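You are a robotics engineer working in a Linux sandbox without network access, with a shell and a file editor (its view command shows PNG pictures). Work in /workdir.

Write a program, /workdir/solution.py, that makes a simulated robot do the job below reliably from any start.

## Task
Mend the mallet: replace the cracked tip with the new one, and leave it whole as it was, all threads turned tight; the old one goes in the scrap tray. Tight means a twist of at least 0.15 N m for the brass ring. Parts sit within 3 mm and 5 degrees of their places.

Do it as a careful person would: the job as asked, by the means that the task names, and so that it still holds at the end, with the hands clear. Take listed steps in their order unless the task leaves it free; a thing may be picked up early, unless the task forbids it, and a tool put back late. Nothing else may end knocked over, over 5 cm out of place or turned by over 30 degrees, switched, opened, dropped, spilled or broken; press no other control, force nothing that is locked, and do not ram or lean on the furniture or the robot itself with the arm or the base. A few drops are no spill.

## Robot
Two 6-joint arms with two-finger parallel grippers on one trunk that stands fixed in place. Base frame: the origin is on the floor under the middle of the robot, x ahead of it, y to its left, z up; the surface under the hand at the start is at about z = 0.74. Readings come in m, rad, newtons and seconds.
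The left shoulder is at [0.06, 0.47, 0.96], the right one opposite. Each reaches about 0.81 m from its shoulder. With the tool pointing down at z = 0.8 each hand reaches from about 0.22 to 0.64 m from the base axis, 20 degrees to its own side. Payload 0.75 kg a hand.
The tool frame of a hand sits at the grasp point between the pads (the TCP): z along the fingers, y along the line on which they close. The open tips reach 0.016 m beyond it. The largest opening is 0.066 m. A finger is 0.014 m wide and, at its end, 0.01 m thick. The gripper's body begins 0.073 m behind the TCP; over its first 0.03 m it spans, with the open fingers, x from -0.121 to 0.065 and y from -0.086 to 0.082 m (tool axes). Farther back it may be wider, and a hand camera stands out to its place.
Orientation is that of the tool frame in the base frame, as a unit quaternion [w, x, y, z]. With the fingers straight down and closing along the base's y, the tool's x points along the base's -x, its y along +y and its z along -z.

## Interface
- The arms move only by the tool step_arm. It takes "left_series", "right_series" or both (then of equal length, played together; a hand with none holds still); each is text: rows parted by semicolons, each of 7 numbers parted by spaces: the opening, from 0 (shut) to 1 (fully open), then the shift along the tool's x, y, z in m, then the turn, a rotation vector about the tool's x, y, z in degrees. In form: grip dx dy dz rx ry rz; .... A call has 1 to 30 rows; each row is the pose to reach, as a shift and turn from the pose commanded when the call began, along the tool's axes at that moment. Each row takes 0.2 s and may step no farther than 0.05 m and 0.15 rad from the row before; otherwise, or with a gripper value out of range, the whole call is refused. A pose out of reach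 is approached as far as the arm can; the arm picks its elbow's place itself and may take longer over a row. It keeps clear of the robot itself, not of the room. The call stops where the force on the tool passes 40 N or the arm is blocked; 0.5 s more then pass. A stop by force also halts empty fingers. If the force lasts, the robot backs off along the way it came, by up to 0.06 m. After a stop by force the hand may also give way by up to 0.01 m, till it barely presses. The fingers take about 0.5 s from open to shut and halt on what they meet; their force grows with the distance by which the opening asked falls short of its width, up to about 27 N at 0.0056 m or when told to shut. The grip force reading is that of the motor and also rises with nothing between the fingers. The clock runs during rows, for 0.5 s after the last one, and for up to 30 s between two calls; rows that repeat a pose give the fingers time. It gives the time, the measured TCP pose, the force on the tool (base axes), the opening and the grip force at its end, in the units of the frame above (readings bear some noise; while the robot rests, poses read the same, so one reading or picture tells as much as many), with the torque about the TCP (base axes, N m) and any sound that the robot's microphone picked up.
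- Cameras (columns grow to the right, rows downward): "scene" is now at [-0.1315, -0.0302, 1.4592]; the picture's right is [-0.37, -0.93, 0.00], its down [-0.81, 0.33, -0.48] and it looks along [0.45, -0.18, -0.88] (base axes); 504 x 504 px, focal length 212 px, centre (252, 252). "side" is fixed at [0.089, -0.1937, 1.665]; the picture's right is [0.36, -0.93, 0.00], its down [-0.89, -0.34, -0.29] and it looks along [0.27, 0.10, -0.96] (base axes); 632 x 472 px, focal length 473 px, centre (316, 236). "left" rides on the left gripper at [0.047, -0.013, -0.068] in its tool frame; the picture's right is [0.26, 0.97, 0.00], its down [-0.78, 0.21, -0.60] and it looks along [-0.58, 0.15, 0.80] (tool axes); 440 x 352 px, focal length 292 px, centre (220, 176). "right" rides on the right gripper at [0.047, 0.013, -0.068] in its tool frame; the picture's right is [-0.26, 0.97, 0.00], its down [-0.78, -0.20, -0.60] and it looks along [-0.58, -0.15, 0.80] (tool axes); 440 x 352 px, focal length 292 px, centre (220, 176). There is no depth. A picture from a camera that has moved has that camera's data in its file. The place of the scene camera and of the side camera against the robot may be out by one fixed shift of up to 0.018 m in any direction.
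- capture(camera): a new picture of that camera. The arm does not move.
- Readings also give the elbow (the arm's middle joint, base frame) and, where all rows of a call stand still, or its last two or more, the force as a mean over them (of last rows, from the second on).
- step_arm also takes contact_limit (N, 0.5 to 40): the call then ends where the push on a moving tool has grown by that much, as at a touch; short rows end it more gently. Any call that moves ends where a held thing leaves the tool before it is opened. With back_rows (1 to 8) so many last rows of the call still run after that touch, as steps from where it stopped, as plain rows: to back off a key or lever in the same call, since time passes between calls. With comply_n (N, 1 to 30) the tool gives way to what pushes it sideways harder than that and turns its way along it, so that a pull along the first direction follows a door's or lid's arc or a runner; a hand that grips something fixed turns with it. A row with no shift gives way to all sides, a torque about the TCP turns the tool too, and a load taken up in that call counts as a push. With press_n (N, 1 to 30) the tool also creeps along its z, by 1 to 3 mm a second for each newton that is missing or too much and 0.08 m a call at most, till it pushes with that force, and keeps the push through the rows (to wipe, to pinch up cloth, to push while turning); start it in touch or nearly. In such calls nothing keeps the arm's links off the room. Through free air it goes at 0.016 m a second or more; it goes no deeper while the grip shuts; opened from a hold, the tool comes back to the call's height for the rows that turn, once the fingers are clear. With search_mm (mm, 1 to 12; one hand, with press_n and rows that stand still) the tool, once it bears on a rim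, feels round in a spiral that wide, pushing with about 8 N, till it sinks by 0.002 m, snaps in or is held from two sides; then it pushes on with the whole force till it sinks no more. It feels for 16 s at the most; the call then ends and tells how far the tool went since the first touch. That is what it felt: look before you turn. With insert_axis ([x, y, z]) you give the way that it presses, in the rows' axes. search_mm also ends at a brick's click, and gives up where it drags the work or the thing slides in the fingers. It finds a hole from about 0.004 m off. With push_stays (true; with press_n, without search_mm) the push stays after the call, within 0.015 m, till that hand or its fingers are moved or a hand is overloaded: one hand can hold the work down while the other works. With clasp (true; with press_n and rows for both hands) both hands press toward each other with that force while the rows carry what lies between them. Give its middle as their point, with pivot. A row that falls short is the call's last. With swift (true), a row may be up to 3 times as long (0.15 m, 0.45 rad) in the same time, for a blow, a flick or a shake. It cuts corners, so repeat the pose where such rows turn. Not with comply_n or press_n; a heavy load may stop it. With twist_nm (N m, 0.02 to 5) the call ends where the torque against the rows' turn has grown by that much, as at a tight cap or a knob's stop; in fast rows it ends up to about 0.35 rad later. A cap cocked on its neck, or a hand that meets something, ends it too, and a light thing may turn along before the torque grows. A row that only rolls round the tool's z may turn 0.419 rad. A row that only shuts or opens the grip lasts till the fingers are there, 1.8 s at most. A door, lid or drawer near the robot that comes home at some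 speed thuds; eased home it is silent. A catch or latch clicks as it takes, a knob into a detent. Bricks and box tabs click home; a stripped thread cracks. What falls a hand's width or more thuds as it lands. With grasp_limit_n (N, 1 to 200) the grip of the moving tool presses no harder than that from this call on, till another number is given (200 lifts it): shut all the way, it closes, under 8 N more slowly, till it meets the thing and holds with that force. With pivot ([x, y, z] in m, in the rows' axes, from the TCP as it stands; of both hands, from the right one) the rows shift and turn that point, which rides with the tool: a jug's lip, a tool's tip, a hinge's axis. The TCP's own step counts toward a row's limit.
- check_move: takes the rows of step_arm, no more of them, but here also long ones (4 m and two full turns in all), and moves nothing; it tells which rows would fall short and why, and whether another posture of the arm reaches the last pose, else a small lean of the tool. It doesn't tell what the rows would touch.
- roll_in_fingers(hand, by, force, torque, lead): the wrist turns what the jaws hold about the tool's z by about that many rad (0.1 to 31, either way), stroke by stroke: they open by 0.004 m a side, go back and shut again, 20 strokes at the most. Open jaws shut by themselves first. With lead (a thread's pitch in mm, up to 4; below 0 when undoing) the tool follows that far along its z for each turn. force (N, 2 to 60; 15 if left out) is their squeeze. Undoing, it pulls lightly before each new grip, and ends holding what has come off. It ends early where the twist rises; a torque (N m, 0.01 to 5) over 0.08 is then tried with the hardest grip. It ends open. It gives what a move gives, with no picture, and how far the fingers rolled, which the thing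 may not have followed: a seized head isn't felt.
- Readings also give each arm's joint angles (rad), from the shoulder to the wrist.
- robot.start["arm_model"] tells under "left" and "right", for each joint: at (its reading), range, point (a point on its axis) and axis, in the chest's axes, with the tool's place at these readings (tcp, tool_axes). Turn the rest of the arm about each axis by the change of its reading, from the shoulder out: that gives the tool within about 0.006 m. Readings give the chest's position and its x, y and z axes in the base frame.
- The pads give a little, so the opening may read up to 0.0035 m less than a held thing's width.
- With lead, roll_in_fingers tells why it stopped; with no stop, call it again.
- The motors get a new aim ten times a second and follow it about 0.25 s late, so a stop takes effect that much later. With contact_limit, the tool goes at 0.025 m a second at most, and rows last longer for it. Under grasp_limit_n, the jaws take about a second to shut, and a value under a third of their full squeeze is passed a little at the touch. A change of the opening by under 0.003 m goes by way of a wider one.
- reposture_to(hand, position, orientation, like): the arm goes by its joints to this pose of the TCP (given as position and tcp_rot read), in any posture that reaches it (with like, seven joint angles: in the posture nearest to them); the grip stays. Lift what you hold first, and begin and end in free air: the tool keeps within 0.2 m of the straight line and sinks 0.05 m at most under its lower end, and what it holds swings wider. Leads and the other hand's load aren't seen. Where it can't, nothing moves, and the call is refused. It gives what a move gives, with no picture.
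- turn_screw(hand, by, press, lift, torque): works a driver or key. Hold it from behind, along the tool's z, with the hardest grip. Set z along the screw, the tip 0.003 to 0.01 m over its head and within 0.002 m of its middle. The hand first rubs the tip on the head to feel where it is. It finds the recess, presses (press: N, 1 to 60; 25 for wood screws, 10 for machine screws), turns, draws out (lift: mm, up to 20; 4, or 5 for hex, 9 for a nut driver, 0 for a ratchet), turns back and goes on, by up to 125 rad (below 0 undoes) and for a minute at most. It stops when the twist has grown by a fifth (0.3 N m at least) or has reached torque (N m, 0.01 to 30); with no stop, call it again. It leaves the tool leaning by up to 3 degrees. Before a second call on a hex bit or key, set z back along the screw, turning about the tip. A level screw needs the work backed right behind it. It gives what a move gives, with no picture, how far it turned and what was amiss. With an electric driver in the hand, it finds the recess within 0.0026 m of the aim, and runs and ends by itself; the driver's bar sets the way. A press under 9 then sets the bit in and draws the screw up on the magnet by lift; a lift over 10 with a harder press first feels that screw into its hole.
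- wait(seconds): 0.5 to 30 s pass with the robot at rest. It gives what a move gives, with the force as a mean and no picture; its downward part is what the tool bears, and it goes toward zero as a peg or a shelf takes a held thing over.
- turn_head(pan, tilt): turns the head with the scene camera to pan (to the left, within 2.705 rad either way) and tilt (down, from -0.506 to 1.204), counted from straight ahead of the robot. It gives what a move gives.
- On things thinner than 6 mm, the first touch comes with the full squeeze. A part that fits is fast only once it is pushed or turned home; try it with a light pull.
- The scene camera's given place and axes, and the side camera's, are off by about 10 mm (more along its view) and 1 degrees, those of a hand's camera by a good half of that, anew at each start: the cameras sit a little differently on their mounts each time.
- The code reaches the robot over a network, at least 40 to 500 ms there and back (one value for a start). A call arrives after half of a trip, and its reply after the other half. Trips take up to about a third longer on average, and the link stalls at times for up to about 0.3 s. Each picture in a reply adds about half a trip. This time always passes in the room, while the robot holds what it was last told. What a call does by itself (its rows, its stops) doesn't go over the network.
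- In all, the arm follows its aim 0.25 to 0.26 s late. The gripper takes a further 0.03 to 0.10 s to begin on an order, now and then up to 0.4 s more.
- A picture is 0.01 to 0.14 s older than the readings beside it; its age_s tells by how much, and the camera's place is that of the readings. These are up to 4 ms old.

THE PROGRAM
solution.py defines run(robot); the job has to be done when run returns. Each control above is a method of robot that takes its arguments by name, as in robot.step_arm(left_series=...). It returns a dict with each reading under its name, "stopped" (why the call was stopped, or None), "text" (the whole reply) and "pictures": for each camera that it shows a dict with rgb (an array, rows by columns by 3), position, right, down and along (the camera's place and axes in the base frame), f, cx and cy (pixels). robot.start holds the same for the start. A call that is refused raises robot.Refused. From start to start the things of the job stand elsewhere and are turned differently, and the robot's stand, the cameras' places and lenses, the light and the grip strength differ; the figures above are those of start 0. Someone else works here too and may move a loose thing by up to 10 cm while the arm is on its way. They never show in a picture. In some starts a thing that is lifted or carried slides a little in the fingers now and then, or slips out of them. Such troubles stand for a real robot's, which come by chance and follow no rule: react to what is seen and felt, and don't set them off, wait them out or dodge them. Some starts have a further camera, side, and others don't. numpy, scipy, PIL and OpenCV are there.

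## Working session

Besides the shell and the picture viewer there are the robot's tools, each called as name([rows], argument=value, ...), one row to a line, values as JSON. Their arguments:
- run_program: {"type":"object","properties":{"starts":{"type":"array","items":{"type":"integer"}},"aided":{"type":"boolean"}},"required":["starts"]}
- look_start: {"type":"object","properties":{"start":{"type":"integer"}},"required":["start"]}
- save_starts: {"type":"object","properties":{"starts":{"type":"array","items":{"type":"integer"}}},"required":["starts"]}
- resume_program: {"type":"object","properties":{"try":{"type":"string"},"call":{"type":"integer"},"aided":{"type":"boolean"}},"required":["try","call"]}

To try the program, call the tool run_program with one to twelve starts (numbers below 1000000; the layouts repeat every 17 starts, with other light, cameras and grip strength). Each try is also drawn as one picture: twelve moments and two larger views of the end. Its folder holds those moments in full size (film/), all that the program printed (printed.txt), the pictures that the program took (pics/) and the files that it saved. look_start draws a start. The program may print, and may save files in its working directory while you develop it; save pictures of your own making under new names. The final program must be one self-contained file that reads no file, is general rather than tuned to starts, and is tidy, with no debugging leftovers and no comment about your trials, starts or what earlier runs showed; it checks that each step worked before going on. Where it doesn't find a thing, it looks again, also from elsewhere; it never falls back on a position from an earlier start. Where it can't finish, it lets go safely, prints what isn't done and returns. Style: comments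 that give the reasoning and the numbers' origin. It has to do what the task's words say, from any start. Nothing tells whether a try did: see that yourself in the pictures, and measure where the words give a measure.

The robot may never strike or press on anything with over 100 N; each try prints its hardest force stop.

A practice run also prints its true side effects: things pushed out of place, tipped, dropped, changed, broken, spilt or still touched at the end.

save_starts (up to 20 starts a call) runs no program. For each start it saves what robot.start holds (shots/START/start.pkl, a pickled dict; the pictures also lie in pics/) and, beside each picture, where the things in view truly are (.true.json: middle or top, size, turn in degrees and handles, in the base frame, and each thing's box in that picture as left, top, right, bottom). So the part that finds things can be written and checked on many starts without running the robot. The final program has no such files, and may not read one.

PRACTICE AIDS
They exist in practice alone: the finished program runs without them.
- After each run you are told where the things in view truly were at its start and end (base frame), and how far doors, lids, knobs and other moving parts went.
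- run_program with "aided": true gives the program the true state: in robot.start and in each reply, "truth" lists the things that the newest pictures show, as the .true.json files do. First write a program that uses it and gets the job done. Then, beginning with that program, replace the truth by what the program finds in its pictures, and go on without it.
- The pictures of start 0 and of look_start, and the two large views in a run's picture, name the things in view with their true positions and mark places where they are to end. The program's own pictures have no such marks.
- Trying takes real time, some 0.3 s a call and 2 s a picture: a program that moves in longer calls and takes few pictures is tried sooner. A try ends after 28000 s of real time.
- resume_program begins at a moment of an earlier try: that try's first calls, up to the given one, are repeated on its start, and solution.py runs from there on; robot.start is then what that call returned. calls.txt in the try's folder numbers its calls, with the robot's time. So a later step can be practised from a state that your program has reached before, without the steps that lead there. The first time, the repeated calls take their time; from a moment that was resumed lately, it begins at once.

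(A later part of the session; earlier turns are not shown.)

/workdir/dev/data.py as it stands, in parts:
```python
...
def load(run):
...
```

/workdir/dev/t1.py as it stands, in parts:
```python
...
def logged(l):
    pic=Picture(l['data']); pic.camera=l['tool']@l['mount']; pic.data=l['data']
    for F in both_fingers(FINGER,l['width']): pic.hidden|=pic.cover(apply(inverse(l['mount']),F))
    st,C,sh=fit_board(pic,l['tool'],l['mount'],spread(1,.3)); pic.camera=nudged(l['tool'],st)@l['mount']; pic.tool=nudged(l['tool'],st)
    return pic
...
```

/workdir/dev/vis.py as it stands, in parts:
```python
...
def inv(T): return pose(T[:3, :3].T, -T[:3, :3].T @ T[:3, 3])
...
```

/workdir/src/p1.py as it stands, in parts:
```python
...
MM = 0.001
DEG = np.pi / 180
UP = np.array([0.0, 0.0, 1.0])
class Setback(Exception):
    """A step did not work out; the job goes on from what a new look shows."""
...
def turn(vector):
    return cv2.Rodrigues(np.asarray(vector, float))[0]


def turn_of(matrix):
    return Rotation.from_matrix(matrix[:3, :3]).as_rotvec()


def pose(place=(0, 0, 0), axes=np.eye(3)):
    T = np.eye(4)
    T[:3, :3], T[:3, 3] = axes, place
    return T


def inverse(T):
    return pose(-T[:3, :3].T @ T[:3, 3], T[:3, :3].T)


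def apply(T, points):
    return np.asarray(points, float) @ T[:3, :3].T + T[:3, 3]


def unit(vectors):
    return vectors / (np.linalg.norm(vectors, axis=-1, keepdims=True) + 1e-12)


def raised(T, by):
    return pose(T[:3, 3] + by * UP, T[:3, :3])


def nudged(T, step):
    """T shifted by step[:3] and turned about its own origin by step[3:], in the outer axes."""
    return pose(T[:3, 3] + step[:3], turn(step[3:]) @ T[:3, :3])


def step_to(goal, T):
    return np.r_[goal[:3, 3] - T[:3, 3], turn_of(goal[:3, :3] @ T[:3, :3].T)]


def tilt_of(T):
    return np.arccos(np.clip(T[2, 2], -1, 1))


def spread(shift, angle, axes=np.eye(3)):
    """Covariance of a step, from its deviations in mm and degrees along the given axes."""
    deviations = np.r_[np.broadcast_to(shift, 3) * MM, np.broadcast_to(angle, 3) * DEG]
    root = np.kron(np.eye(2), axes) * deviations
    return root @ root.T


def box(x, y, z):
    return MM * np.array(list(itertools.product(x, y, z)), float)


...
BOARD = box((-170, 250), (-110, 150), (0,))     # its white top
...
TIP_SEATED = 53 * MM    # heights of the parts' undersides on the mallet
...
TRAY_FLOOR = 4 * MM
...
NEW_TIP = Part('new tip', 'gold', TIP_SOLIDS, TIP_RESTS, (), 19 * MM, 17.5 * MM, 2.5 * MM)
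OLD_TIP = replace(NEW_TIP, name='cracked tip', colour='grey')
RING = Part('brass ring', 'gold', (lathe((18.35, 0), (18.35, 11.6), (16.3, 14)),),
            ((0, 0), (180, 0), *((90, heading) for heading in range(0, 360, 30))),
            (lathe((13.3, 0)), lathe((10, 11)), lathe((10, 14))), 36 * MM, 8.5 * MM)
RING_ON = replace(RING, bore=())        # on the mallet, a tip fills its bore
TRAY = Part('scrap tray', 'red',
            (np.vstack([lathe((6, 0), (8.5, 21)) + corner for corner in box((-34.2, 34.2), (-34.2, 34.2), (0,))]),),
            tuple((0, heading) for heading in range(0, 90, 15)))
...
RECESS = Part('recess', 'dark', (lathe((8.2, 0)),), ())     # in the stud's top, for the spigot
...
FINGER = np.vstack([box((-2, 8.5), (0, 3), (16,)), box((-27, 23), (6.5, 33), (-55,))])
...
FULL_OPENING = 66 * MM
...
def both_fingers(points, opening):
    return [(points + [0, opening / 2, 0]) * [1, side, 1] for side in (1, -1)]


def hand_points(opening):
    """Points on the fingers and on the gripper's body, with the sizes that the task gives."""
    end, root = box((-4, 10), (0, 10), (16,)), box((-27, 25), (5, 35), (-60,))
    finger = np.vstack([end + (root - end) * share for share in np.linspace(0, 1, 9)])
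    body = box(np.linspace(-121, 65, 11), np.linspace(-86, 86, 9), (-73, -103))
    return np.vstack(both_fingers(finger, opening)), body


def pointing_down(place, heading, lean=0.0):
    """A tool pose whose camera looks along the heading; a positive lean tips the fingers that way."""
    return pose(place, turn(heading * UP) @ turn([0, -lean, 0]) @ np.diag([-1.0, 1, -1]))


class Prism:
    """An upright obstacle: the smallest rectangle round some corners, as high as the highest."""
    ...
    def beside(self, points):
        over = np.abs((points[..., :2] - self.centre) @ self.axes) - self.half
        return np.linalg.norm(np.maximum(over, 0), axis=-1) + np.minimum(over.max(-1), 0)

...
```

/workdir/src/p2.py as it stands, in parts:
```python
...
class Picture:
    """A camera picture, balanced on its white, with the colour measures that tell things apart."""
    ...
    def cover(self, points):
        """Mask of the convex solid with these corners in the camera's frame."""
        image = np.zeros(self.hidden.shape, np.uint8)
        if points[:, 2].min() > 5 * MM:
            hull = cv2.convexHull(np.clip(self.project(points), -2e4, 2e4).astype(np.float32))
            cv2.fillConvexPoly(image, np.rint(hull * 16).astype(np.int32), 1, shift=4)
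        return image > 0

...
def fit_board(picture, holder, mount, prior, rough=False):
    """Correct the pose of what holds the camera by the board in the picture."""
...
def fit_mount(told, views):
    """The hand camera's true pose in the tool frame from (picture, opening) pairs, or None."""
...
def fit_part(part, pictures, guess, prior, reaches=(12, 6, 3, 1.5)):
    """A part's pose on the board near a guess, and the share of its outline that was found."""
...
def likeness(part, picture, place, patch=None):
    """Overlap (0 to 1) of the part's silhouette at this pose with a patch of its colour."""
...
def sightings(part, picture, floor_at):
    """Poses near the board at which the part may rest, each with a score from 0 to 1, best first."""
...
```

```bash
cd /workdir; cat dev/e8.py; echo ------; cat dev/e7.py; echo -----; head -c 5000 runs/013_start0/printed.txt; cat runs/013_start0/calls.txt | head -20
```

```text
LOG=[]
def snap(a,tag,solids=None):
    r=a.robot.capture(camera=a.side); d=r['pictures'][a.side]; a.truth=r.get('truth')
    if solids: a.look(solids,Picture(d))
    LOG.append(dict(tag=tag,data=d,tool=inv(a.site)@a.tool(),mount=a.mount,width=a.width,qual=a.qual if solids else 0,truth=a.r['truth'],site=a.site))
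    pickle.dump(LOG,open('log.pkl','wb'))
def wiggle(a,G,amp,push,turns=2):
    P=G.copy(); P[2,3]-=push; q=a.joints(P,a.q); rows=[]
    n=6*turns
    for k in range(n):
        Q=P.copy(); ang=k*2*np.pi*5/12; Q[:2,3]+=amp*(1-.6*k/n)*np.array([np.cos(ang),np.sin(ang)])
        rows+=[a.joints(Q,q)+a.mid]*2
    a.play(rows+[q+a.mid])
def run(robot):
    a,b,top,pic=setup(robot)
    tr=robot.start['truth']; tip=np.array(truth(tr,'tip')['centre']); tray=np.array(truth(tr,'scrap tray')['centre'])
    S=FIXED+MALLET+[(RING+[0,0,.05],1,1),(lathe([(9.9,62),(9.8,76)]),0,1)]; B=FIXED+MALLET
    a.look(S,pic)
    a.move(a.reachable(top+[0,0,.1])); snap(a,'whole',S)
    a.move(a.reachable(top+[0,0,.1],-2.6)); snap(a,'whole',S)
    z=.065
    for k in range(4):
        a.settle(a.upright(top+[0,0,z],-2.6),tries=3,tol=(.8,.8,1))
        a.set_grip(0)
        if k==0:
            for i in range(8): a.roll(-.02); print('undo',a.torque[2],(a.aim-a.q)[5]*1e3,a.q[5],show(a,'brass ring'))
            a.roll(-5.04,0.0012)
        else: a.roll(-5.2,0.0012)
        z+=.0012
        if k<3: a.set_grip(.8); a.roll(5.2)
    for dz in (.008,.02,.04):
        a.move(a.upright(top+[0,0,z+dz],2.6)); snap(a,'ring held',B)
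    a.move(a.upright(top+[0,0,z+.05],0))
    spot=top+[-.07,-.06,0]
    a.move(a.upright(spot+[0,0,z+.05])); a.move(a.upright(spot+[0,0,.025]))
    a.move(a.upright(spot+[0,0,.015]),pace=.004); a.set_grip(.9); snap(a,'ring board')
    a.move(a.upright(spot+[0,0,.05])); snap(a,'ring board',B); a.move(a.upright(spot+[0,0,.12])); snap(a,'ring board',B)
    off=pose(None,[-.003,0,0])
    a.move(a.upright(top+[0,0,.11])); snap(a,'old',B); a.set_grip(.55)
    a.settle(a.upright(top+[0,0,.081])@off,tries=3); snap(a,'old',B); a.set_grip(0)
    a.move(a.upright(top+[0,0,.095])@off,pace=.005);a.move(a.upright(top+[0,0,.12])@off); snap(a,'old held',B)
    a.move(a.reachable(np.r_[tray[:2],.748+.12]))
    a.move(a.reachable(np.r_[tray[:2],.752+.029]),pace=.015); a.set_grip(.5)
    a.move(a.reachable(np.r_[tray[:2],.748+.13]))
    for yaw in (-1.5,0,1.5):
        a.move(a.upright(top+[0,0,.1],yaw)); snap(a,'bare',B)
    a.move(a.upright(top+[0,0,.13]))
    tip=np.array(truth(a.r['truth'],'tip')['centre']) if truth(a.r['truth'],'tip') else tip
    a.move(a.reachable(np.r_[tip[:2],.748+.13])); snap(a,'tip board',B)
    a.move(a.reachable(np.r_[tip[:2],.748+.07],1.5)); snap(a,'tip board',B)
    a.move(a.reachable(np.r_[tip[:2],.748+.06])); snap(a,'tip board',B)
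    a.settle(a.reachable(np.r_[tip[:2],.748+.028])@off,tries=3); snap(a,'tip board'); a.set_grip(0); snap(a,'tip held')
    H=inv(a.tool())@pose(None,np.r_[tip[:2],.748]); H[1,3]=0; H=pose(None,H[:3,3]*[1,1,1])
    a.move(a.reachable(np.r_[tip[:2],.748+.13]))
    goal=lambda p: a.upright(top+p)@inv(H)
    where=lambda: ((a.tool()@H)[:3,3]-top)*1e3
    a.move(goal([0,0,.09])); snap(a,'tip held',B)
    for d in ((0,0),(1,0),(0,1.5),(-2,0),(0,-2.5),(3,0),(0,0)):
        d=np.r_[d,0]*MM
        a.move(goal(d+[0,0,.064])); a.settle(goal(d+[0,0,.060]),tries=3); snap(a,'tip held',B); w=where()
        a.move(goal(d+[0,0,.053]),pace=.002,relax=False); print('TIP',d*1e3,'from',w,'to',where(),a.force,show(a,'tip','mallet'))
        for i in range(3):
            if where()[2]<54.5: break
            wiggle(a,goal(d+[0,0,.053]),.003+.001*i,0); print('    wiggle',where(),a.force,show(a,'tip','mallet'))
    a.set_grip(.55); snap(a,'tip seated',B)
    for yaw in (-1.5,0,1.5):
        a.move(a.upright(top+[0,0,.11],yaw)); snap(a,'tip seated',B)
    a.set_grip(.9); a.move(a.upright(spot+[0,0,.12],2.6)); snap(a,'ring board',B)
    ring=np.array(truth(a.truth,'brass ring')['centre']); ring[2]=.748
    a.move(a.upright(ring+[0,0,.05],2.6)); snap(a,'ring board',B)
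    a.settle(a.upright(ring+[0,0,.019],2.6),tries=3); a.set_grip(0); snap(a,'ring held'); print(a.width)
    H=inv(a.tool())@pose(None,ring); H[1,3]=0; H=pose(None,H[:3,3]); print(H[:3,3]*1e3)
    goal=lambda p: a.upright(top+p,2.6)@inv(H)
    a.move(a.upright(ring+[0,0,.12],2.6)); a.move(goal([0,0,.1])); snap(a,'ring held',B)
    for d in ((0,0),(1.5,0),(0,-2.5),(-3,0),(0,0)):
        d=np.r_[d,0]*MM
        a.move(goal(d+[0,0,.085])); a.settle(goal(d+[0,0,.079]),tries=3); snap(a,'ring held',B); w=where()
        for z in (.070,.063,.058,.052):
            a.move(goal(d+[0,0,z]),pace=.002,relax=False); print('RING',d*1e3,z,'to',where(),a.force,show(a,'brass ring','tip'))
            for i in range(3):
                if where()[2]<max(z*1e3,55)+2: break
                wiggle(a,goal(d+[0,0,z]),.003+.001*i,0); print('    wiggle',where(),a.force,show(a,'brass ring','tip'))
------
def run(robot):
    t=truth(robot.start['truth'],'brass ring'); site=pose(turn([0,0,t['yaw']*DEG]),t['centre'][:2]+[.748])
    A={s:Arm(robot,s,site) for s in ('left','right')}
    a,b=sorted(A.values(),key=lambda a:np.linalg.norm(a.shoulder-site[:3,3]))
    b.move(b.upright([0.32,b.sign*0.40,1.02])); a.read(b.r); top=site[:3,3]
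    a.move(a.reachable(top+[0,0,.14]))
    rng=np.random.default_rng(0)
    band=np.array([.0055,.013,.009,.006,.005,.006]); mid=np.array([0,-.010,0.002,0,0,0.])
    q0=a.q.copy()
    for name,amps in (('none',[]),('fast',[(-1)**k*v for k,v in enumerate(np.linspace(2,.6,10))]),('slow',[(-1)**k*v for k,v in enumerate(np.linspace(1.6,.6,6)) for _ in (0,1)]),('small',[(-1)**k*.9 for k in range(12)]),('wait',[0]*20)):
        E=[]
        for i in range(8):
            q=a.joints(a.reachable(top+[0,0,.14]+rng.uniform(-.01,.01,3)),q0)
            a.play([q+mid]*2+[q+mid+band*v for v in amps]+[q+mid])
            E.append(np.r_[(a.aim-a.q)*1e3,miss(a.tool(),a.K.fk(q))[:3]*1e3])
        print(name,'mean',np.mean(E,0),'std',np.std(E,0))
    for j in range(5):
        q=q0+mid; a.play([q-np.eye(6)[j]*.04,q-np.eye(6)[j]*.04,q]); o=[]
        for d in (0,0,1,1,1,1,2,2,-2,-2,-2,-2,-2,-2,-2,-2,-2,-2,-2,-2,-2):
            before=a.q[j]; a.play([a.aim+np.eye(6)[j]*d*1e-3]); o.append('%d:%.1f/%.1f'%(d,(a.q[j]-before)*1e3,(a.aim-a.q)[j]*1e3))
        print(j,' '.join(o))
-----
right mount 0.9120370370370371 [ 6.83  6.32 -3.56 -0.18 -0.17 -0.36]
   settle 2 [ 0.77 -0.07  0.09  0.07 -0.11 -0.10]
undo -0.22 -12.450483525812572 2.5601406391607178 brass ring [ 1.00  0.00 57.00] yaw -90.0 tilt 0;
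undo -0.18 -13.616905152519898 2.541307060787425 brass ring [ 0.00 -1.00 57.00] yaw -89.0 tilt 0;
undo -0.19 -12.619143892787399 2.5203092995276926 brass ring [ 0.00 -1.00 57.00] yaw -88.0 tilt 1;
undo -0.17 -10.24167093726236 2.4979318265721675 brass ring [ 0.00 -1.00 57.00] yaw -86.0 tilt 1;
undo -0.17 -10.295236939913632 2.4779853925748188 brass ring [ 0.00 -1.00 57.00] yaw -85.0 tilt 1;
undo -0.22 -18.569703380006075 2.466259859014911 brass ring [ 0.00 -1.00 57.00] yaw -84.0 tilt 0;
undo -0.18 -12.353504373753488 2.4400436600086586 brass ring [ 1.00  0.00 57.00] yaw -83.0 tilt 0;
undo -0.13 -8.348625294434697 2.4160387809293398 brass ring [ 1.00  0.00 57.00] yaw -81.0 tilt 0;
   settle 1 [ 0.59 -0.14 -0.04 -0.05 -0.22  0.19]
   settle 2 [ 0.36 -0.79 -0.75 -0.00 -0.14 -0.14]
   settle 3 [ 0.06  0.29 -0.05  0.17  0.07 -0.10]
   settle 3 [-0.08 -0.96 -2.19 -0.20  0.12  0.07]
   settle 3 [ 1.26  1.03  2.84  0.45 -0.28 -0.34]
   settle 3 [ 0.09 -0.71 -0.61 -0.18  0.15 -0.07]
TIP [0.00 0.00 0.00] from [ 0.12 -0.56 59.03] to [ 0.34 -0.61 53.76] [-3.30 -4.00  6.00] tip [ 0.00 -1.00 65.00] yaw 171.0 tilt 0; mallet [  0.00 -87.00  29.00] yaw -90.0 tilt 0;
   settle 3 [ 0.56  1.00  1.11  0.02 -0.17  0.09]
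TIP [1.00 0.00 0.00] from [ 1.78  0.91 61.40] to [ 3.69  1.97 58.99] [ 1.00 -0.20  9.40] tip [ 3.00  2.00 70.00] yaw 171.0 tilt 0; mallet [  0.00 -87.00  30.00] yaw -90.0 tilt 1;
    wiggle [ 3.61  2.46 58.94] [2.50 4.10 6.40] tip [ 3.00  2.00 70.00] yaw 171.0 tilt 0; mallet [  0.00 -86.00  29.00] yaw -90.0 tilt 0;
    wiggle [ 3.60  2.55 58.91] [0.80 0.00 5.10] tip [ 3.00  2.00 70.00] yaw 171.0 tilt 1; mallet [  0.00 -86.00  29.00] yaw -90.0 tilt 0;
    wiggle [ 3.70  1.91 58.92] [-1.40 -1.80  5.00] tip [ 3.00  2.00 70.00] yaw 171.0 tilt 0; mallet [  0.00 -86.00  29.00] yaw -90.0 tilt 1;
   settle 3 [-0.21  0.24 -1.19 -0.03 -0.03 -0.07]
TIP [0.00 1.50 0.00] from [-0.16  1.36 58.81] to [-0.21  1.00 53.78] [1.40 0.70 6.50] tip [ 0.00  1.00 65.00] yaw 171.0 tilt 0; mallet [  0.00 -86.00  29.00] yaw -90.0 tilt 0;
   settle 3 [-0.21 -0.08 -0.94 -0.11  0.17 -0.06]
TIP [-2.00  0.00  0.00] from [-2.28  0.16 58.66] to [-1.07  1.19 58.39] [ 1.10  0.50 10.90] tip [-1.00  1.00 70.00] yaw 171.0 tilt 0; mallet [  0.00 -87.00  30.00] yaw -90.0 tilt 0;
    wiggle [ 0.26  2.52 58.41] [0.30 1.50 3.10] tip [ 0.00  2.00 70.00] yaw 172.0 tilt 1; mallet [  0.00 -87.00  29.00] yaw -90.0 tilt 0;
    wiggle [ 0.32  2.44 58.25] [4.50 5.30 4.40] tip [ 0.00  2.00 70.00] yaw 172.0 tilt 1; mallet [  0.00 -87.00  29.00] yaw -90.0 tilt 0;
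    wiggle [ 0.04  2.21 58.35] [0.00 0.90 4.00] tip [-1.00  2.00 70.00] yaw 172.0 tilt 0; mallet [  0.00 -87.00  29.00] yaw -90.0 tilt 0;
   settle 3 [-0.89 -0.69  0.18 -0.20  0.36 -0.12]
TIP [ 0.00 -2.50  0.00] from [-1.53 -3.34 60.42] to [ 0.56 -1.21 58.21] [-0.70 -0.90 10.40] tip [ 1.00 -2.00 70.00] yaw 171.0 tilt 2; mallet [  0.00 -87.00  29.00] yaw -90.0 tilt 0;
    wiggle [ 1.28 -0.27 55.29] [-2.20 -2.30 -0.50] tip [ 1.00 -1.00 67.00] yaw 172.0 tilt 2; mallet [  0.00 -87.00  29.00] yaw -90.0 tilt 0;
    wiggle [ 0.96 -0.21 53.93] [1.50 0.60 0.80] tip [ 1.00 -1.00 65.00] yaw 172.0 tilt 2; mallet [  0.00 -87.00  29.00] yaw -90.0 tilt 0;
   settle 3 [ 1.51  0.77  0.42  0.08 -0.22  0.08]
TIP [3.00 0.00 0.00] from [ 4.37  0.85 60.33] to [ 5.26  2.14 58.66] [-1.80 -2.60 12.70] tip [ 5.00  2.00 70.00] yaw 172.0 tilt 2; mallet [  1.00 -87.00  31.00] yaw -90.0 tilt 1;
    wiggle [ 5.65  2.34 58.76] [2.00 2.50 5.70] tip [ 6.00  2.00 70.00] yaw 172.0 tilt 2; mallet [  0.00 -87.00  30.00] yaw -91.0 tilt 1;
    wiggle [ 5.28  1.65 58.57] [2.70 2.20 6.70] tip [ 5.00  1.00 70.00] yaw 172.0 tilt 2; mallet [  0.00 -87.00  29.00] yaw -90.0 tilt 0;
    wiggle [ 5.46  2.06 58.54] [-2.60 -1.30  3.90] tip [ 6.00  2.00 70.00] yaw 172.0 tilt 1; mallet [  0.00 -87.00  29.00] yaw -90.0 tilt 0;
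   settle 3 [-0.19 -0.04  0.36  0.13  0.02 -0.08]
TIP [0.00 0.00 0.00] from [ 0.16  0.12 60.38] to [-0.15 -0.29 53.53] [-1.80 -3.40  7.70] tip [ 0.00 -1.00 65.00] yaw 172.0 tilt 1; mallet [  0.00 -87.00  29.00] yaw -90.0 tilt 0;
   settle 2 [-0.13 -0.11  0.37 -0.30 -0.13  0.17]
0.0361
[ 0.33  0.00 19.59]
   settle 3 [ 0.62  0.80  0.49  0.16 -0.17  0.22]
RING [0.00 0.00 0.00] 0.07 to [ 0.31  1.12 68.09] [1.40 1.20 2.90] brass ring [ 0.00  1.00 76.00] yaw -128.0 tilt 0; tip [ 0.00 -1.00 65.00] yaw 172.0 tilt 0;
RING [0.00 0.00 0.00] 0.063 to [-0.51  0.07 61.93] [0.50 1.30 1.60] brass ring [-1.00  0.00 69.00] yaw -128.0 tilt 0; tip [-1.00  0.00 65.00] yaw 172.0 tilt 0;
RING [0.00 0.00 0.00] 0.058 to [-0.11 -0.90 57.51] [1.20 2.30 3.80] brass ring [-1.00 -1.00 65.00] yaw -128.0 tilt 1; tip [-1.00  0.00 65.00] yaw 172.0 tilt 0;
RING [0.00 0.00 0.00] 0.052 to [ 0.83  0.57 53.79] [-5.00 -7.20  2.10] brass ring [ 0.00  1.00 62.00] ya1 4.5 s step_arm
2 7.4 s step_arm
3 8.6 s step_arm
4 8.8 s capture
5 11.5 s step_arm
6 11.6 s capture
7 13.7 s step_arm
8 13.8 s capture
9 19.5 s step_arm
10 19.6 s capture
11 21.2 s step_arm
12 22.4 s step_arm
13 24.1 s step_arm
14 24.9 s step_arm
15 25.8 s step_arm
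16 26.6 s step_arm
17 27.4 s step_arm
18 28.2 s step_arm
19 29.0 s step_arm
20 29.9 s step_arm
```

View /workdir/start0/pics/000_scene.png

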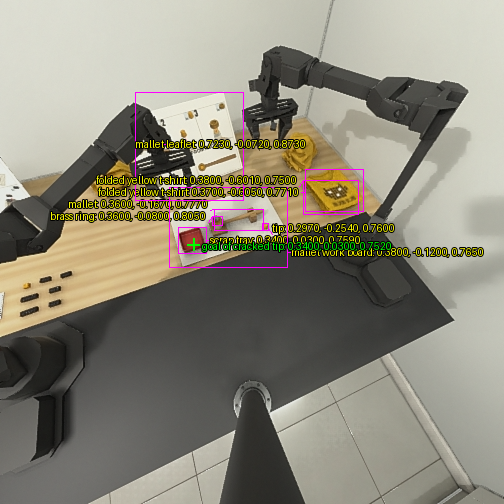

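```bash
cd /workdir; cat dev/mont.py; cat > tmp/m.py <<'E'
import pickle,cv2,numpy as np
L=pickle.load(open('runs/013_start0/log.pkl','rb'))
print([(i,l['tag'],round(l['tool'][2,3]*1e3)) for i,l in enumerate(L)])
ids=[0,3,8,10,12,20,22,29,33]
ims=[cv2.putText(L[i]['data']['rgb'][...,::-1].copy(),'%d %s'%(i,L[i]['tag']),(5,15),0,.5,(0,0,255)) for i in ids]
cv2.imwrite('tmp/m.png',np.vstack([np.hstack(ims[k:k+3]) for k in (0,3,6)]))
E
python3 tmp/m.py
```

```text
import sys
from PIL import Image, ImageDraw
out=sys.argv[1]; cols=int(sys.argv[2]); sc=float(sys.argv[3]); fs=sys.argv[4:]
ims=[Image.open(f).convert('RGB') for f in fs]
ims=[m.resize((int(m.width*sc),int(m.height*sc)),Image.LANCZOS) for m in ims]
w=max(m.width for m in ims); h=max(m.height for m in ims)
W=Image.new('RGB',(w*cols,h*((len(ims)+cols-1)//cols)))
for i,m in enumerate(ims):
    ImageDraw.Draw(m).text((3,3),'/'.join(fs[i].split('/')[-3::2]),fill=(255,0,255))
    W.paste(m,(w*(i%cols),h*(i//cols)))
W.save(out)
[(0, 'whole', 101), (1, 'whole', 104), (2, 'ring held', 75), (3, 'ring held', 89), (4, 'ring held', 109), (5, 'ring board', 17), (6, 'ring board', 50), (7, 'ring board', 123), (8, 'old', 108), (9, 'old', 78), (10, 'old held', 119), (11, 'bare', 102), (12, 'bare', 101), (13, 'bare', 101), (14, 'tip board', 133), (15, 'tip board', 72), (16, 'tip board', 60), (17, 'tip board', 31), (18, 'tip held', 31), (19, 'tip held', 118), (20, 'tip held', 90), (21, 'tip held', 92), (22, 'tip held', 90), (23, 'tip held', 89), (24, 'tip held', 91), (25, 'tip held', 91), (26, 'tip held', 91), (27, 'tip seated', 84), (28, 'tip seated', 110), (29, 'tip seated', 110), (30, 'tip seated', 110), (31, 'ring board', 122), (32, 'ring board', 48), (33, 'ring held', 20), (34, 'ring held', 118), (35, 'ring held', 99), (36, 'ring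 held', 100), (37, 'ring held', 98), (38, 'ring held', 98), (39, 'ring held', 98)]
```

View /workdir/tmp/m.png

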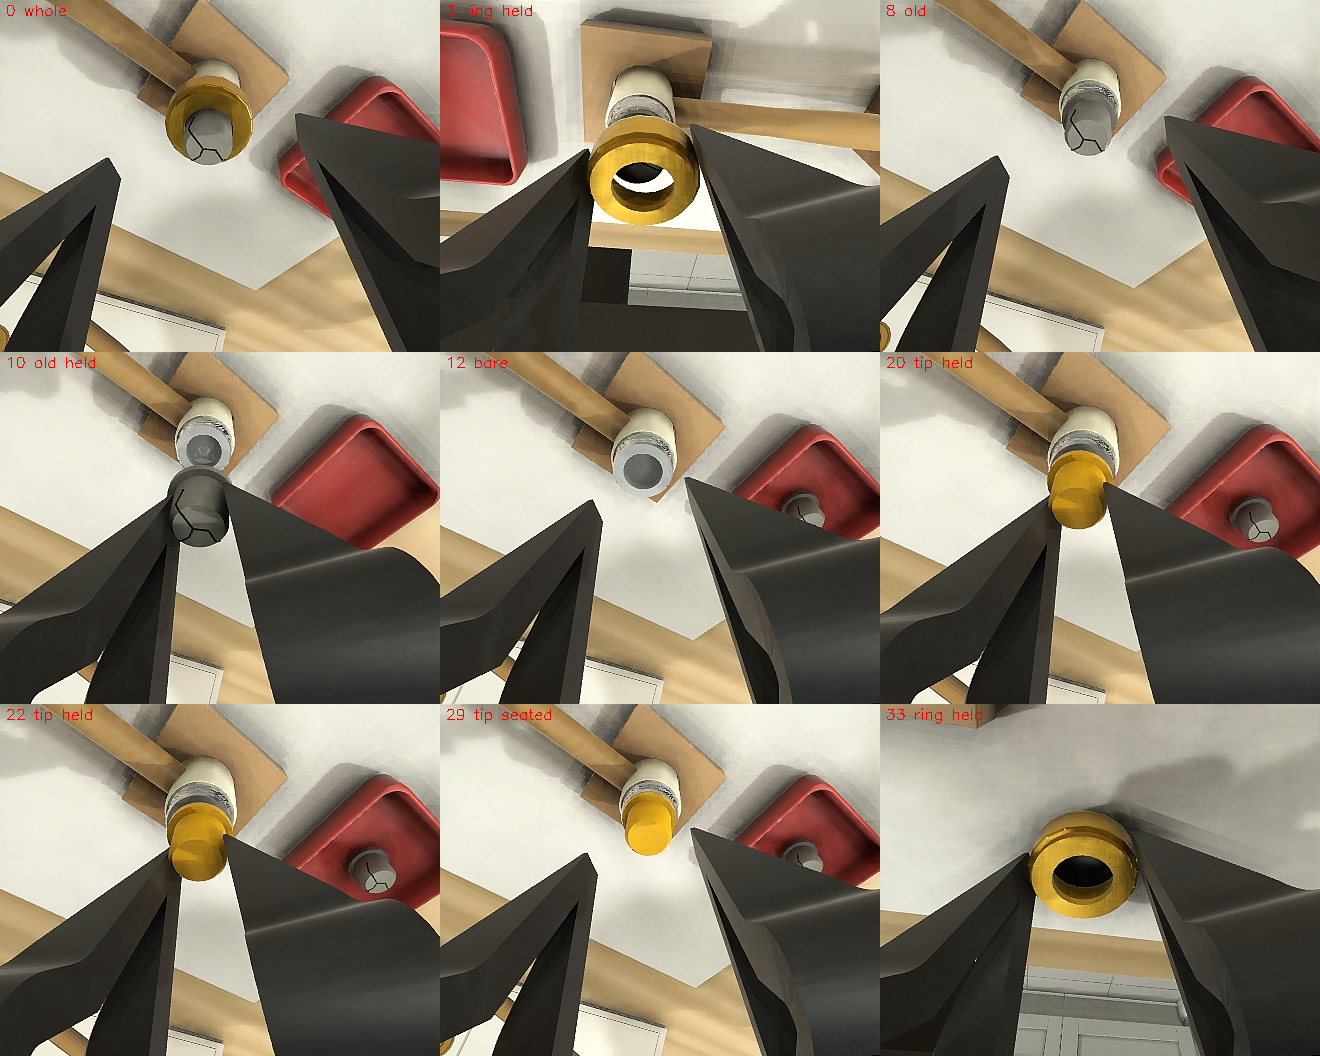

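```bash
cd /workdir; python3 - <<'E'
import pickle,numpy as np
np.set_printoptions(precision=4,suppress=True,linewidth=200)
st=pickle.load(open('shots/0/start.pkl','rb'))
print([k for k in st])
for s in ('left','right'):
    m=st['arm_model'][s]
    for k,v in m.items(): print(s,k,np.array(v).tolist())
print({k:(v if k!='rgb' else v.shape) for k,v in st['pictures']['left'].items()})
E
cat > src/p3.py <<'E'

# ---------------------------------------------------------------------------------------- arms

class Arm:
    """One arm. It takes and gives poses on the board; each look keeps that link true."""

    JOINTS = [0, 1, 3, 4, 5, 6]     # the third of the seven joints stands still
    # A joint rests this far off its aim under the arm's weight, and moves only once the aim
    # leads it by its friction over its stiffness (rad).
    SAG = np.array([0, -10, 2, 0, 0, 0]) * 1e-3
    FRICTION = np.array([5.5, 13, 9, 6, 5, 6]) * 1e-3

    def __init__(self, robot, side):
        self.robot, self.side = robot, side
        start = robot.start
        model, chest = start['arm_model'][side], pose(start['chest position'], np.transpose(start['chest axes']))
        self.home, self.limits, points, axes = (np.array(model[key])[self.JOINTS] for key in ('at', 'range', 'point', 'axis'))
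        self.points, self.axes = apply(chest, points), unit(axes) @ chest[:3, :3].T
        self.home_tool = chest @ pose(model['tcp'], turn(turn_of(np.transpose(model['tool_axes']))))
        _, self.shoulder, elbow, _, wrist, _ = self.points
        self.hand_length = np.linalg.norm(self.home_tool[:3, 3] - wrist)
        # 4 mm short of full stretch, the elbow is still bent by 13 degrees.
        self.reach = np.linalg.norm(elbow - self.shoulder) + np.linalg.norm(wrist - elbow) - 4 * MM
        self.roll_sign = np.sign(self.axes[5] @ self.home_tool[:3, 2])

        self.read(start)
        self.commanded, self.bias = self.chain(self.angles)[0], np.zeros(6)
        self.grip = 1.0
        self.told_mount = inverse(self.commanded) @ Picture(start['pictures'][side]).told
        self.mount = None           # the camera's true pose in the tool frame
        self.offsets = np.zeros(6)  # true joint angles less their readings
        self.set_board(np.eye(4))

    def set_board(self, board):
        """Start anew from a rough pose of the board in the base frame."""
        self.from_base, self.rest, self.tied = inverse(board), np.zeros(6), False
        # Doubt in the joints' offsets (2 to 6 degrees in all) and in the board's place.
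        self.doubt = np.diag(np.r_[np.array([2, 1, 1.5, 2, 2, 4]) * DEG, np.array([25, 25, 5]) * MM] ** 2)

    # Kinematics

    def chain(self, angles):
        """The tool's pose in the base frame at these joint angles, and its Jacobian."""
        T, axes, points = np.eye(4), [], []
        for axis, point, angle in zip(self.axes, self.points, angles - self.home):
            axes.append(T[:3, :3] @ axis)
            points.append(apply(T, point))
            rotation = turn(axis * angle)
            T = T @ pose(point - rotation @ point, rotation)
        T = T @ self.home_tool
        return T, np.c_[np.cross(axes, T[:3, 3] - points), axes].T

    def model(self, angles):
        """The same on the board, with the joints' offsets."""
        T, J = self.chain(angles + self.offsets)
        return self.from_base @ T, np.kron(np.eye(2), self.from_base[:3, :3]) @ J

    def tool(self, angles=None):
        return nudged(self.model(self.angles if angles is None else angles)[0], self.rest)

    def solve(self, goal, angles):
        """Joint angles for a pose, by damped steps from nearby angles, and what they miss it by."""
        for _ in range(20):
            T, J = self.model(angles)
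            miss = step_to(goal, nudged(T, self.rest))
            if np.abs(miss).max() < 1e-5:
                break
            change = np.linalg.solve(J.T @ J + 1e-6 * np.eye(6), J.T @ miss)
            angles = angles + change / max(1, np.abs(change).max() / 0.4)
        return angles, np.abs(miss).max()

    def posture(self, goal):
        """Joint angles for a pose with the elbow up; the roll may lie beyond its range."""
        now, then = (apply(T, -self.hand_length * UP) - self.points[0] for T in (self.home_tool, inverse(self.from_base) @ goal))
        angles = self.home.copy()
        angles[0] += self.axes[0, 2] * np.arctan2(np.cross(now, then)[2], now[:2] @ then[:2])
        R = self.tool(angles)[:3, :3].T @ goal[:3, :3]
        angles[5] += self.roll_sign * np.arctan2(R[1, 0] - R[0, 1], R[0, 0] + R[1, 1])
        angles, miss = self.solve(goal, angles)
        angles[5] = wrapped(angles[5])
        return angles if miss < MM else None

    def joints_for(self, goal):
        """Joint angles for a pose, or None if the arm cannot take it with room to spare."""
        if self.stretch(goal) > 0.5 * MM:
            return None
        angles = self.posture(goal)
        # With the hand in line with the forearm, the wrist's two rolls would swing about.
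        if angles is None or angles[4] < 0.3 or (np.abs(angles - self.limits.mean(1)) > np.ptp(self.limits, axis=1) / 2 - 0.1).any():
            return None
        return angles

    def to_shoulder(self, point):
        return apply(self.from_base, self.shoulder) - point

    def stretch(self, goal):
        """How far the wrist would lie beyond its reach."""
        return np.linalg.norm(self.to_shoulder(apply(goal, -self.hand_length * UP))) - self.reach

    def within_reach(self, goal):
        """The pose, leant toward the shoulder about the TCP as far as the reach demands."""
        if self.stretch(goal) <= 0:
            return goal
        way, hand = self.to_shoulder(goal[:3, 3]), self.hand_length
        far = np.linalg.norm(way)
        allowed = np.arccos(min((far ** 2 + hand ** 2 - self.reach ** 2) / (2 * far * hand), 1))
        lean = np.arccos(-goal[:3, 2] @ way / far) - allowed
        return nudged(goal, np.r_[0, 0, 0, lean * unit(np.cross(way, goal[:3, 2]))])

    def with_roll(self, goal, roll):
        """The pose, within reach and turned about its z till the wrist's roll stands at this angle."""
        goal = self.within_reach(goal)
        angles = self.posture(goal)
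        if angles is None:
            raise Setback('a place is out of reach')
        return goal @ pose(axes=turn((roll - self.roll_sign * angles[5]) * UP))

    # Motion

    def read(self, reply):
        w, x, y, z = reply[self.side + '_tcp_rot']
        self.angles = np.array(reply[self.side + '_joint angles'])[self.JOINTS]
        self.refine(pose(reply[self.side + '_position'], Rotation.from_quat([x, y, z, w]).as_matrix()), 0.6e-3)
        self.opening = reply[self.side + '_grip_width']
        self.twist = np.dot(reply[self.side + '_ft_torque'], self.chain(self.angles)[0][:3, 2])

    def refine(self, told, slack):
        """Angles are read to 1 mrad, places to 0.1 mm: let the angles follow the told pose."""
        T, J = self.chain(self.angles)
        self.angles = self.angles + J.T @ np.linalg.solve(J @ J.T + spread(0.2, 0.06) / slack ** 2, step_to(told, T))

    def play(self, aims, **options):
        """Command these poses of the base frame in turn. Returns why a call was stopped, if so."""
        rows = [self.commanded]
        for aim in aims:        # a row may step 0.05 m and 0.15 rad
            last, step = rows[-1], step_to(aim, rows[-1])
            count = int(max(np.linalg.norm(step[:3]) / 0.048, np.linalg.norm(step[3:]) / 0.145)) + 1
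            rows += [nudged(last, step * (k + 1) / count) for k in range(count)]
        for first in range(1, len(rows), 30):
            steps = [inverse(self.commanded) @ row for row in rows[first:first + 30]]
            series = '; '.join(' '.join(f'{value:.5f}' for value in (self.grip, *T[:3, 3], *turn_of(T) / DEG)) for T in steps)
            reply = self.robot.step_arm(**{self.side + '_series': series}, **options)
            self.read(reply)
            self.commanded = self.commanded @ steps[-1]
            if reply['stopped']:    # the robot then takes the measured pose for its command
                self.commanded, self.bias = self.chain(self.angles)[0], np.zeros(6)
                return reply['stopped']
        return None

    def move(self, goal, pace=30 * MM, touch=False):
        """Go straight to a pose, so far a row. With touch, the goal may lie inside a thing."""
        goal = self.within_reach(goal)
        start, first = self.tool(), self.angles
        near = np.abs(step_to(goal, start)).max() < 0.3
        last = self.solve(goal, first)[0] if near else self.posture(goal)
        if last is None:
            raise Setback('a place is out of reach')
        last[5] = np.clip(last[5], *self.limits[5] * 0.99)
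        shift = goal[:3, 3] - start[:3, 3]
        count = int(max(np.linalg.norm(shift) / pace, np.abs(last - first).max() / 0.12)) + 1
        angles, way, aims = first, np.zeros(6), []
        for share in np.arange(1, count + 1) / count:
            between = first + share * (last - first)    # turning with the joints keeps the roll in range
            ahead, _ = self.solve(self.within_reach(pose(start[:3, 3] + share * shift, self.tool(between)[:3, :3])), between)
            way = np.where(np.abs(ahead - angles) > 0.6e-3, np.sign(ahead - angles), way)
            angles = ahead
            aims.append(angles + self.FRICTION * way)
        aims += [aims[-1]] if touch else [aims[-1], angles]     # at rest, friction holds the joints
        stopped = self.play([nudged(self.chain(aim + self.SAG)[0], self.bias) for aim in aims])
        if stopped:
            raise Setback(f'the {self.side} arm was stopped: {stopped}')
        if not touch:       # a miss of 1 or 2 mm is mostly stick-slip, a greater one will come again
            miss = step_to(self.chain(angles)[0], self.chain(self.angles)[0])
            self.bias += miss * np.clip(np.linalg.norm(miss[:3]) / (10 * MM), 0.3, 0.8)

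    def settle(self, goal, within=0.7 * MM, pace=10 * MM):
        """Move to a pose and correct what stick-slip leaves."""
        for _ in range(8):
            self.move(goal, pace)
            miss = np.abs(goal[:3, 3] - self.tool()[:3, 3]).max()
            if miss < within:
                break
        if miss > 4 * MM:
            raise Setback(f'the {self.side} hand stays {miss / MM:.0f} mm off its place')

    def roll(self, by, rise=0.0, **options):
        """Turn about the tool's z from the pose last commanded, so that a push stays on."""
        count = int(abs(by) / 0.14) + 1
        return self.play([self.commanded @ pose(-rise * share * UP, turn(by * share * UP))
                          for share in np.arange(1, count + 1) / count], **options)

    def open_to(self, opening):
        self.grip = min(opening / FULL_OPENING, 1.0)
        self.play([self.commanded] * 3)

    def park(self):
        """Straight up, then to its own side, out of the cameras' view and the other arm's way."""
        spot = self.from_base @ pointing_down([0.32, np.copysign(0.40, self.shoulder[1]), 1.06], 0)
        if np.linalg.norm(spot[:3, 3] - self.tool()[:3, 3]) > 0.04:
            self.move(raised(self.tool(), max(spot[2, 3] - 0.06 - self.tool()[2, 3], 0)))
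            self.move(spot)

    # Sight

    def picture(self):
        picture = Picture(self.robot.capture(camera=self.side)['pictures'][self.side])
        self.refine(picture.told @ inverse(self.told_mount), 3e-3)      # the joints creep after a move
        return picture

    def calibrate(self):
        """Find the camera's true place on the hand by the fingers, at two openings."""
        views = []
        for opening in (36 * MM, FULL_OPENING):
            self.open_to(opening)
            views.append((self.picture(), self.opening))
        self.mount = fit_mount(self.told_mount, views)

    def look(self):
        """A picture, with the camera placed by the board in it. Sets tied: whether that worked.

        The joints' offsets and the board's place are the state of a Kalman filter.
        """
        picture = self.picture()
        for finger in both_fingers(FINGER, self.opening):
            picture.hidden |= picture.cover(apply(inverse(self.mount), finger))
        T, J = self.model(self.angles)
        J = np.c_[J, np.eye(6, 3)]
        # Between looks the offsets change with the load, and the loose board may slide.
        self.doubt += np.diag(np.r_[np.full(6, 0.04 * DEG), np.array([0.6, 0.6, 0.2]) * MM] ** 2)
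        prior = J @ self.doubt @ J.T + spread(0.3, 0.1)
        for rough in (False, True) if self.tied else (True,):
            step, covariance, share = fit_board(picture, T, self.mount, prior, rough)
            self.tied = share > 0.6
            if self.tied:
                gain = self.doubt @ J.T @ np.linalg.inv(prior)
                self.offsets += gain[:6] @ step
                self.from_base[:3, 3] += gain[6:] @ step
                self.doubt -= gain @ (prior - covariance) @ gain.T
                self.rest = step_to(nudged(T, step), self.model(self.angles)[0])
                break
        picture.camera = self.tool() @ self.mount
        return picture

E
python3 - <<'E'
s=open('/workdir/src/p1.py').read()
s=s.replace('''def raised(T, by):''','''def wrapped(angle):
    return (angle + np.pi) % (2 * np.pi) - np.pi


def raised(T, by):''')
s=s.replace('''    return np.vstack(both_fingers(finger, opening)), body
''','''    camera = box((30, 47, 65), (-30, 0, 30), (-60,))
    return np.vstack(both_fingers(finger, opening)), np.vstack([body, camera])
''')
open('/workdir/src/p1.py','w').write(s)
E
cat > tmp/b.py <<'E'
exec(open('dev/t1.py').read())
L=pickle.load(open('runs/013_start0/log.pkl','rb'))
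tray=None
def floor_at(p):
    if np.linalg.norm(p[:2])<.014: return TIP_SEATED
    if np.abs(p[:2]).max()<.03: return .016
    if np.abs(p[:2]-[-.11,-.02]).max()<.04: return TRAY_FLOOR
    return 0 if Prism(BOARD).beside(p)<0 else -.008
for i in (0,1,3,6,7,8,9,10,11,12,14,15,16,17,19,27,28,29,31,32,34):
    l=L[i]; pic=logged(l); o=[]
    for part in (NEW_TIP,OLD_TIP,RING,TRAY):
        o.append(part.name[:3]+' '+' '.join('%.2f(%d,%d,%d;%d)'%(s,*(P[:3,3]*1e3),tilt_of(P)/DEG) for s,P in sightings(part,pic,floor_at if part is not TRAY else lambda p:0)[:2]))
    m=[]
    for part,z in ((RING_ON,.052),(OLD_TIP,.053),(NEW_TIP,.053),(RECESS,.058)):
        P,sh=fit_part(part,[pic],pose([0,0,z]),spread((1.5,1.5,3 if part is not RECESS else .3),1.5)); m.append('%.2f/%.2f(%.1f,%.1f,%.1f)'%(sh,likeness(part,pic,P) if part is not RECESS else 0,*(P[:3,3]*1e3)))
    print(i,l['tag'],' | '.join(o)); print('       ',*m)
E
python3 tmp/b.py
```

```text
['stopped', 'text', 'time_s', 'left_position', 'left_tcp_rot', 'left_force', 'left_ft_torque', 'left_grip_width', 'left_grasp_force', 'left_joint angles', 'left_elbow', 'right_position', 'right_tcp_rot', 'right_force', 'right_ft_torque', 'right_grip_width', 'right_grasp_force', 'right_joint angles', 'right_elbow', 'chest position', 'chest axes', 'head pan, tilt', 'pictures', 'arm_model']
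left at [0.99588, 0.75573, 0.0, 0.61436, 0.0, 1.79647, 0.99013]
left range [[-3.05433, 3.05433], [-1.81514, 1.22173], [0.0, 0.0], [0.03491, 3.10669], [-3.05433, 3.05433], [-1.8326, 2.19911], [-3.05433, 3.05433]]
left point [[0.06, 0.47, -0.0481], [0.06, 0.47, 0.0], [0.06, 0.47, 0.0], [0.1954, 0.2609, 0.1775], [0.302, 0.0965, 0.2173], [0.3553, 0.0142, 0.2373], [0.3538, 0.0164, 0.1326]]
left axis [[0.0, 0.0, -1.0], [0.8393, 0.5437, 0.0], [0.0, 0.0, 0.0], [0.8393, 0.5437, 0.0], [-0.5328, 0.8224, -0.1993], [0.8393, 0.5437, 0.0], [0.0135, -0.0209, 0.9997]]
left slides [False, False, False, False, False, False, False]
left tcp [0.3526, 0.0184, 0.0376]
left tool_axes [[-0.9999, 0.0048, 0.0129], [0.0051, 0.9998, 0.0209], [-0.0127, 0.0209, -0.9997]]
right at [0.45536, 0.12584, 0.0, 1.49854, 0.00017, 1.53938, 0.45204]
right range [[-3.05433, 3.05433], [-1.81514, 1.22173], [0.0, 0.0], [0.03491, 3.10669], [-3.05433, 3.05433], [-1.8326, 2.19911], [-3.05433, 3.05433]]
right point [[0.06, -0.47, -0.048], [0.06, -0.47, 0.0], [0.06, -0.47, 0.0], [0.1469, -0.4275, 0.2902], [0.3262, -0.3396, 0.2795], [0.4159, -0.2957, 0.2741], [0.4138, -0.2967, 0.1694]]
right axis [[0.0, 0.0, 1.0], [-0.4398, 0.8981, 0.0], [0.0, 0.0, 0.0], [-0.4398, 0.8981, 0.0], [0.8968, 0.4391, -0.0534], [-0.4398, 0.8981, 0.0002], [-0.0198, -0.0095, -0.9998]]
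right slides [False, False, False, False, False, False, False]
right tcp [0.412, -0.2976, 0.0744]
right tool_axes [[-0.9998, -0.0024, 0.019], [-0.0026, 1.0, -0.0095], [-0.019, -0.0095, -0.9998]]
{'position': array([0.3063, 0.0049, 1.0653]), 'right': array([-0.2521,  0.9674,  0.0239]), 'down': array([0.7841, 0.1898, 0.5908]), 'along': array([ 0.5671,  0.1677, -0.8064]), 'f': 291.6, 'cx': 220.0, 'cy': 176.0, 'age_s': 0.082, 'rgb': (352, 440, 3)}
0 whole new 0.37(0,-18,66;99) | cra 0.54(-9,13,15;0) 0.53(-57,-29,13;99) | bra 0.61(0,0,52;0) | scr 0.12(-95,-49,0;0)
        0.83/0.62(0.1,0.1,49.9) 0.46/0.72(0.2,-0.1,53.2) 0.42/0.23(0.2,-0.1,53.3) 0.59/0.00(-0.0,0.8,58.0)
1 whole new 0.89(174,-63,0;0) 0.33(-17,-1,66;99) | cra 0.78(111,17,13;100) 0.19(-3,30,0;0) | bra 0.62(0,0,52;0) 0.41(173,-70,18;89) | scr 
        0.93/0.62(0.3,0.0,49.9) 0.46/0.75(0.3,-0.3,52.7) 0.49/0.23(0.1,0.4,53.3) 0.31/0.00(0.1,-0.5,58.0)
3 ring held new  | cra 0.35(14,-58,13;100) 0.28(18,9,15;0) | bra  | scr 0.58(-89,-19,0;0)
        0.42/0.60(0.3,0.1,52.8) 0.62/0.25(0.4,0.0,53.4) 0.64/0.67(0.4,0.1,53.5) 0.38/0.00(-0.0,0.4,58.0)
6 ring board new 0.29(62,-73,0;0) | cra 0.64(-55,87,13;99) 0.62(38,1,13;100) | bra 0.90(59,-69,0;0) | scr 0.62(-112,-4,0;0)
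        0.45/0.00(-0.1,-0.1,51.8) 0.73/0.89(0.1,-0.0,53.0) 0.73/0.00(0.1,-0.0,53.0) 0.17/0.00(-0.4,0.4,58.0)
7 ring board new  | cra 0.74(-21,30,16;0) 0.56(39,-1,13;99) | bra 0.86(60,-70,0;0) | scr 0.52(-107,-4,0;0)
        0.36/0.01(0.1,-0.1,52.3) 0.90/0.94(0.6,0.4,52.4) 0.95/0.00(0.6,0.4,52.4) 0.41/0.00(-0.5,0.5,58.0)
8 old new  | cra 0.72(3,-3,52;0) 0.45(-51,-50,13;99) | bra  | scr 0.16(-98,-48,0;0)
        0.30/0.13(0.6,-0.8,50.0) 0.91/0.92(0.7,-0.2,52.9) 0.91/0.01(0.8,-0.3,53.0) 0.44/0.00(0.0,0.2,58.0)
9 old new  | cra 0.93(0,0,52;0) 0.40(-57,-44,13;99) | bra  | scr 0.27(-98,-41,0;0)
        0.23/0.07(-0.0,-0.2,52.4) 0.92/0.95(0.8,-0.2,52.9) 0.95/0.01(0.8,-0.2,52.9) 0.42/0.00(-0.2,-0.0,58.0)
10 old held new  | cra 0.43(-218,-4,5;99) 0.36(18,11,13;100) | bra  | scr 0.98(-111,-20,0;0)
        0.22/0.14(-0.0,0.4,52.5) 0.45/0.57(0.4,-0.5,52.9) 0.44/0.01(0.4,-0.6,52.5) 0.88/0.00(0.6,-0.3,58.0)
11 bare new 0.29(58,-73,0;0) | cra 0.47(10,6,15;0) 0.25(52,-67,0;0) | bra 0.94(60,-70,0;0) | scr 
        0.21/0.15(-0.1,0.7,52.0) 0.60/0.46(-0.0,-1.0,53.0) 0.56/0.02(0.1,-0.7,52.3) 1.00/0.00(0.9,-0.2,58.1)
12 bare new  | cra 0.60(-106,-22,3;0) 0.58(-4,8,16;0) | bra  | scr 0.48(-111,-42,0;0)
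        0.29/0.09(-1.3,1.5,54.1) 0.48/0.37(0.6,-0.8,51.7) 0.48/0.03(0.6,-0.8,51.6) 1.00/0.00(0.4,-0.1,58.1)
14 tip board new 0.93(174,-63,0;0) 0.35(64,-76,0;0) | cra 0.68(154,-17,13;99) 0.28(69,-72,0;0) | bra 0.91(60,-69,0;0) 0.37(182,-59,18;90) | scr 
        0.00/0.00(0.0,0.0,52.0) 0.00/0.00(0.0,0.0,53.0) 0.00/0.00(0.0,0.0,53.0) 0.00/0.00(0.0,0.0,58.0)
15 tip board new 0.96(175,-63,0;0) 0.42(74,-60,13;99) | cra 0.53(154,-11,13;100) 0.37(116,21,13;100) | bra 0.38(172,-55,18;90) 0.28(72,-67,18;90) | scr 
        0.00/0.00(0.0,0.0,52.0) 0.00/0.00(0.0,0.0,53.0) 0.00/0.00(0.0,0.0,53.0) 0.00/0.00(0.0,0.0,58.0)
16 tip board new 0.89(175,-63,0;0) 0.64(77,-78,13;100) | cra 0.73(169,-20,13;100) 0.22(122,35,13;99) | bra 0.56(65,-73,18;89) 0.42(177,-56,18;89) | scr 
        0.00/0.00(0.0,0.0,52.0) 0.00/0.00(0.0,0.0,53.0) 0.00/0.00(0.0,0.0,53.0) 0.00/0.00(0.0,0.0,58.0)
17 tip board new 0.95(175,-63,0;0) | cra 0.71(165,-15,0;0) 0.24(137,65,13;100) | bra 0.42(182,-60,18;89) | scr 
        0.00/0.00(0.0,0.0,52.0) 0.00/0.00(0.0,0.0,53.0) 0.00/0.00(0.0,0.0,53.0) 0.00/0.00(0.0,0.0,58.0)
19 tip held new  | cra 0.77(-108,-22,4;0) 0.44(-215,-6,5;99) | bra 0.32(-21,29,18;90) | scr 0.87(-111,-20,0;0)
        0.20/0.51(-0.3,-0.1,52.1) 0.58/0.28(0.6,-0.5,52.7) 0.49/0.50(0.4,-0.5,52.8) 0.59/0.00(0.9,-0.5,58.0)
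27 tip seated new 0.96(0,0,53;0) | cra 0.48(-104,-22,4;0) 0.37(-58,-21,13;99) | bra 0.53(-10,9,34;90) | scr 0.29(-99,-41,0;0)
        0.28/0.61(-0.3,-0.2,51.3) 0.88/0.00(0.4,0.3,52.5) 0.93/0.97(0.9,-0.3,53.2) 0.38/0.00(-0.4,0.2,58.0)
28 tip seated new 0.88(0,0,53;0) 0.28(58,-73,0;0) | cra 0.27(53,-67,0;0) | bra 0.94(60,-70,0;0) 0.54(8,5,34;90) | scr 
        0.34/0.66(-0.5,-0.1,51.3) 0.53/0.01(-0.5,-0.5,52.0) 0.91/0.97(-0.1,-0.4,54.1) 0.31/0.00(-0.5,-0.7,58.0)
29 tip seated new 0.96(1,0,53;0) | cra 0.69(-101,-32,17;99) 0.41(34,-3,13;100) | bra 0.41(-9,18,16;0) | scr 0.50(-111,-40,0;0)
        0.34/0.63(0.5,-0.6,50.0) 0.52/0.01(-0.3,-0.7,52.5) 0.96/0.98(0.9,-0.1,53.1) 0.41/0.00(0.4,-0.4,58.0)
31 ring board new  | cra 0.54(-105,-212,5;99) 0.45(73,-57,24;179) | bra 0.90(60,-69,0;0) | scr 
        0.00/0.00(0.0,0.0,52.0) 0.00/0.00(0.0,0.0,53.0) 0.00/0.00(0.0,0.0,53.0) 0.00/0.00(0.0,0.0,58.0)
32 ring board new 0.31(60,-65,0;0) | cra 0.29(60,-63,0;0) | bra 0.93(60,-70,0;0) | scr 
        0.00/0.00(0.0,0.0,52.0) 0.00/0.00(0.0,0.0,53.0) 0.00/0.00(0.0,0.0,53.0) 0.00/0.00(0.0,0.0,58.0)
34 ring held new 0.65(0,4,53;0) | cra 0.59(-107,-19,4;0) 0.50(121,1,13;99) | bra 0.63(4,-2,71;90) | scr 0.71(-104,-19,0;0)
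        0.31/0.73(0.1,-0.4,53.3) 0.45/0.00(-0.1,0.4,52.7) 0.75/0.87(0.9,0.2,52.9) 0.38/0.00(0.4,0.1,58.0)
```

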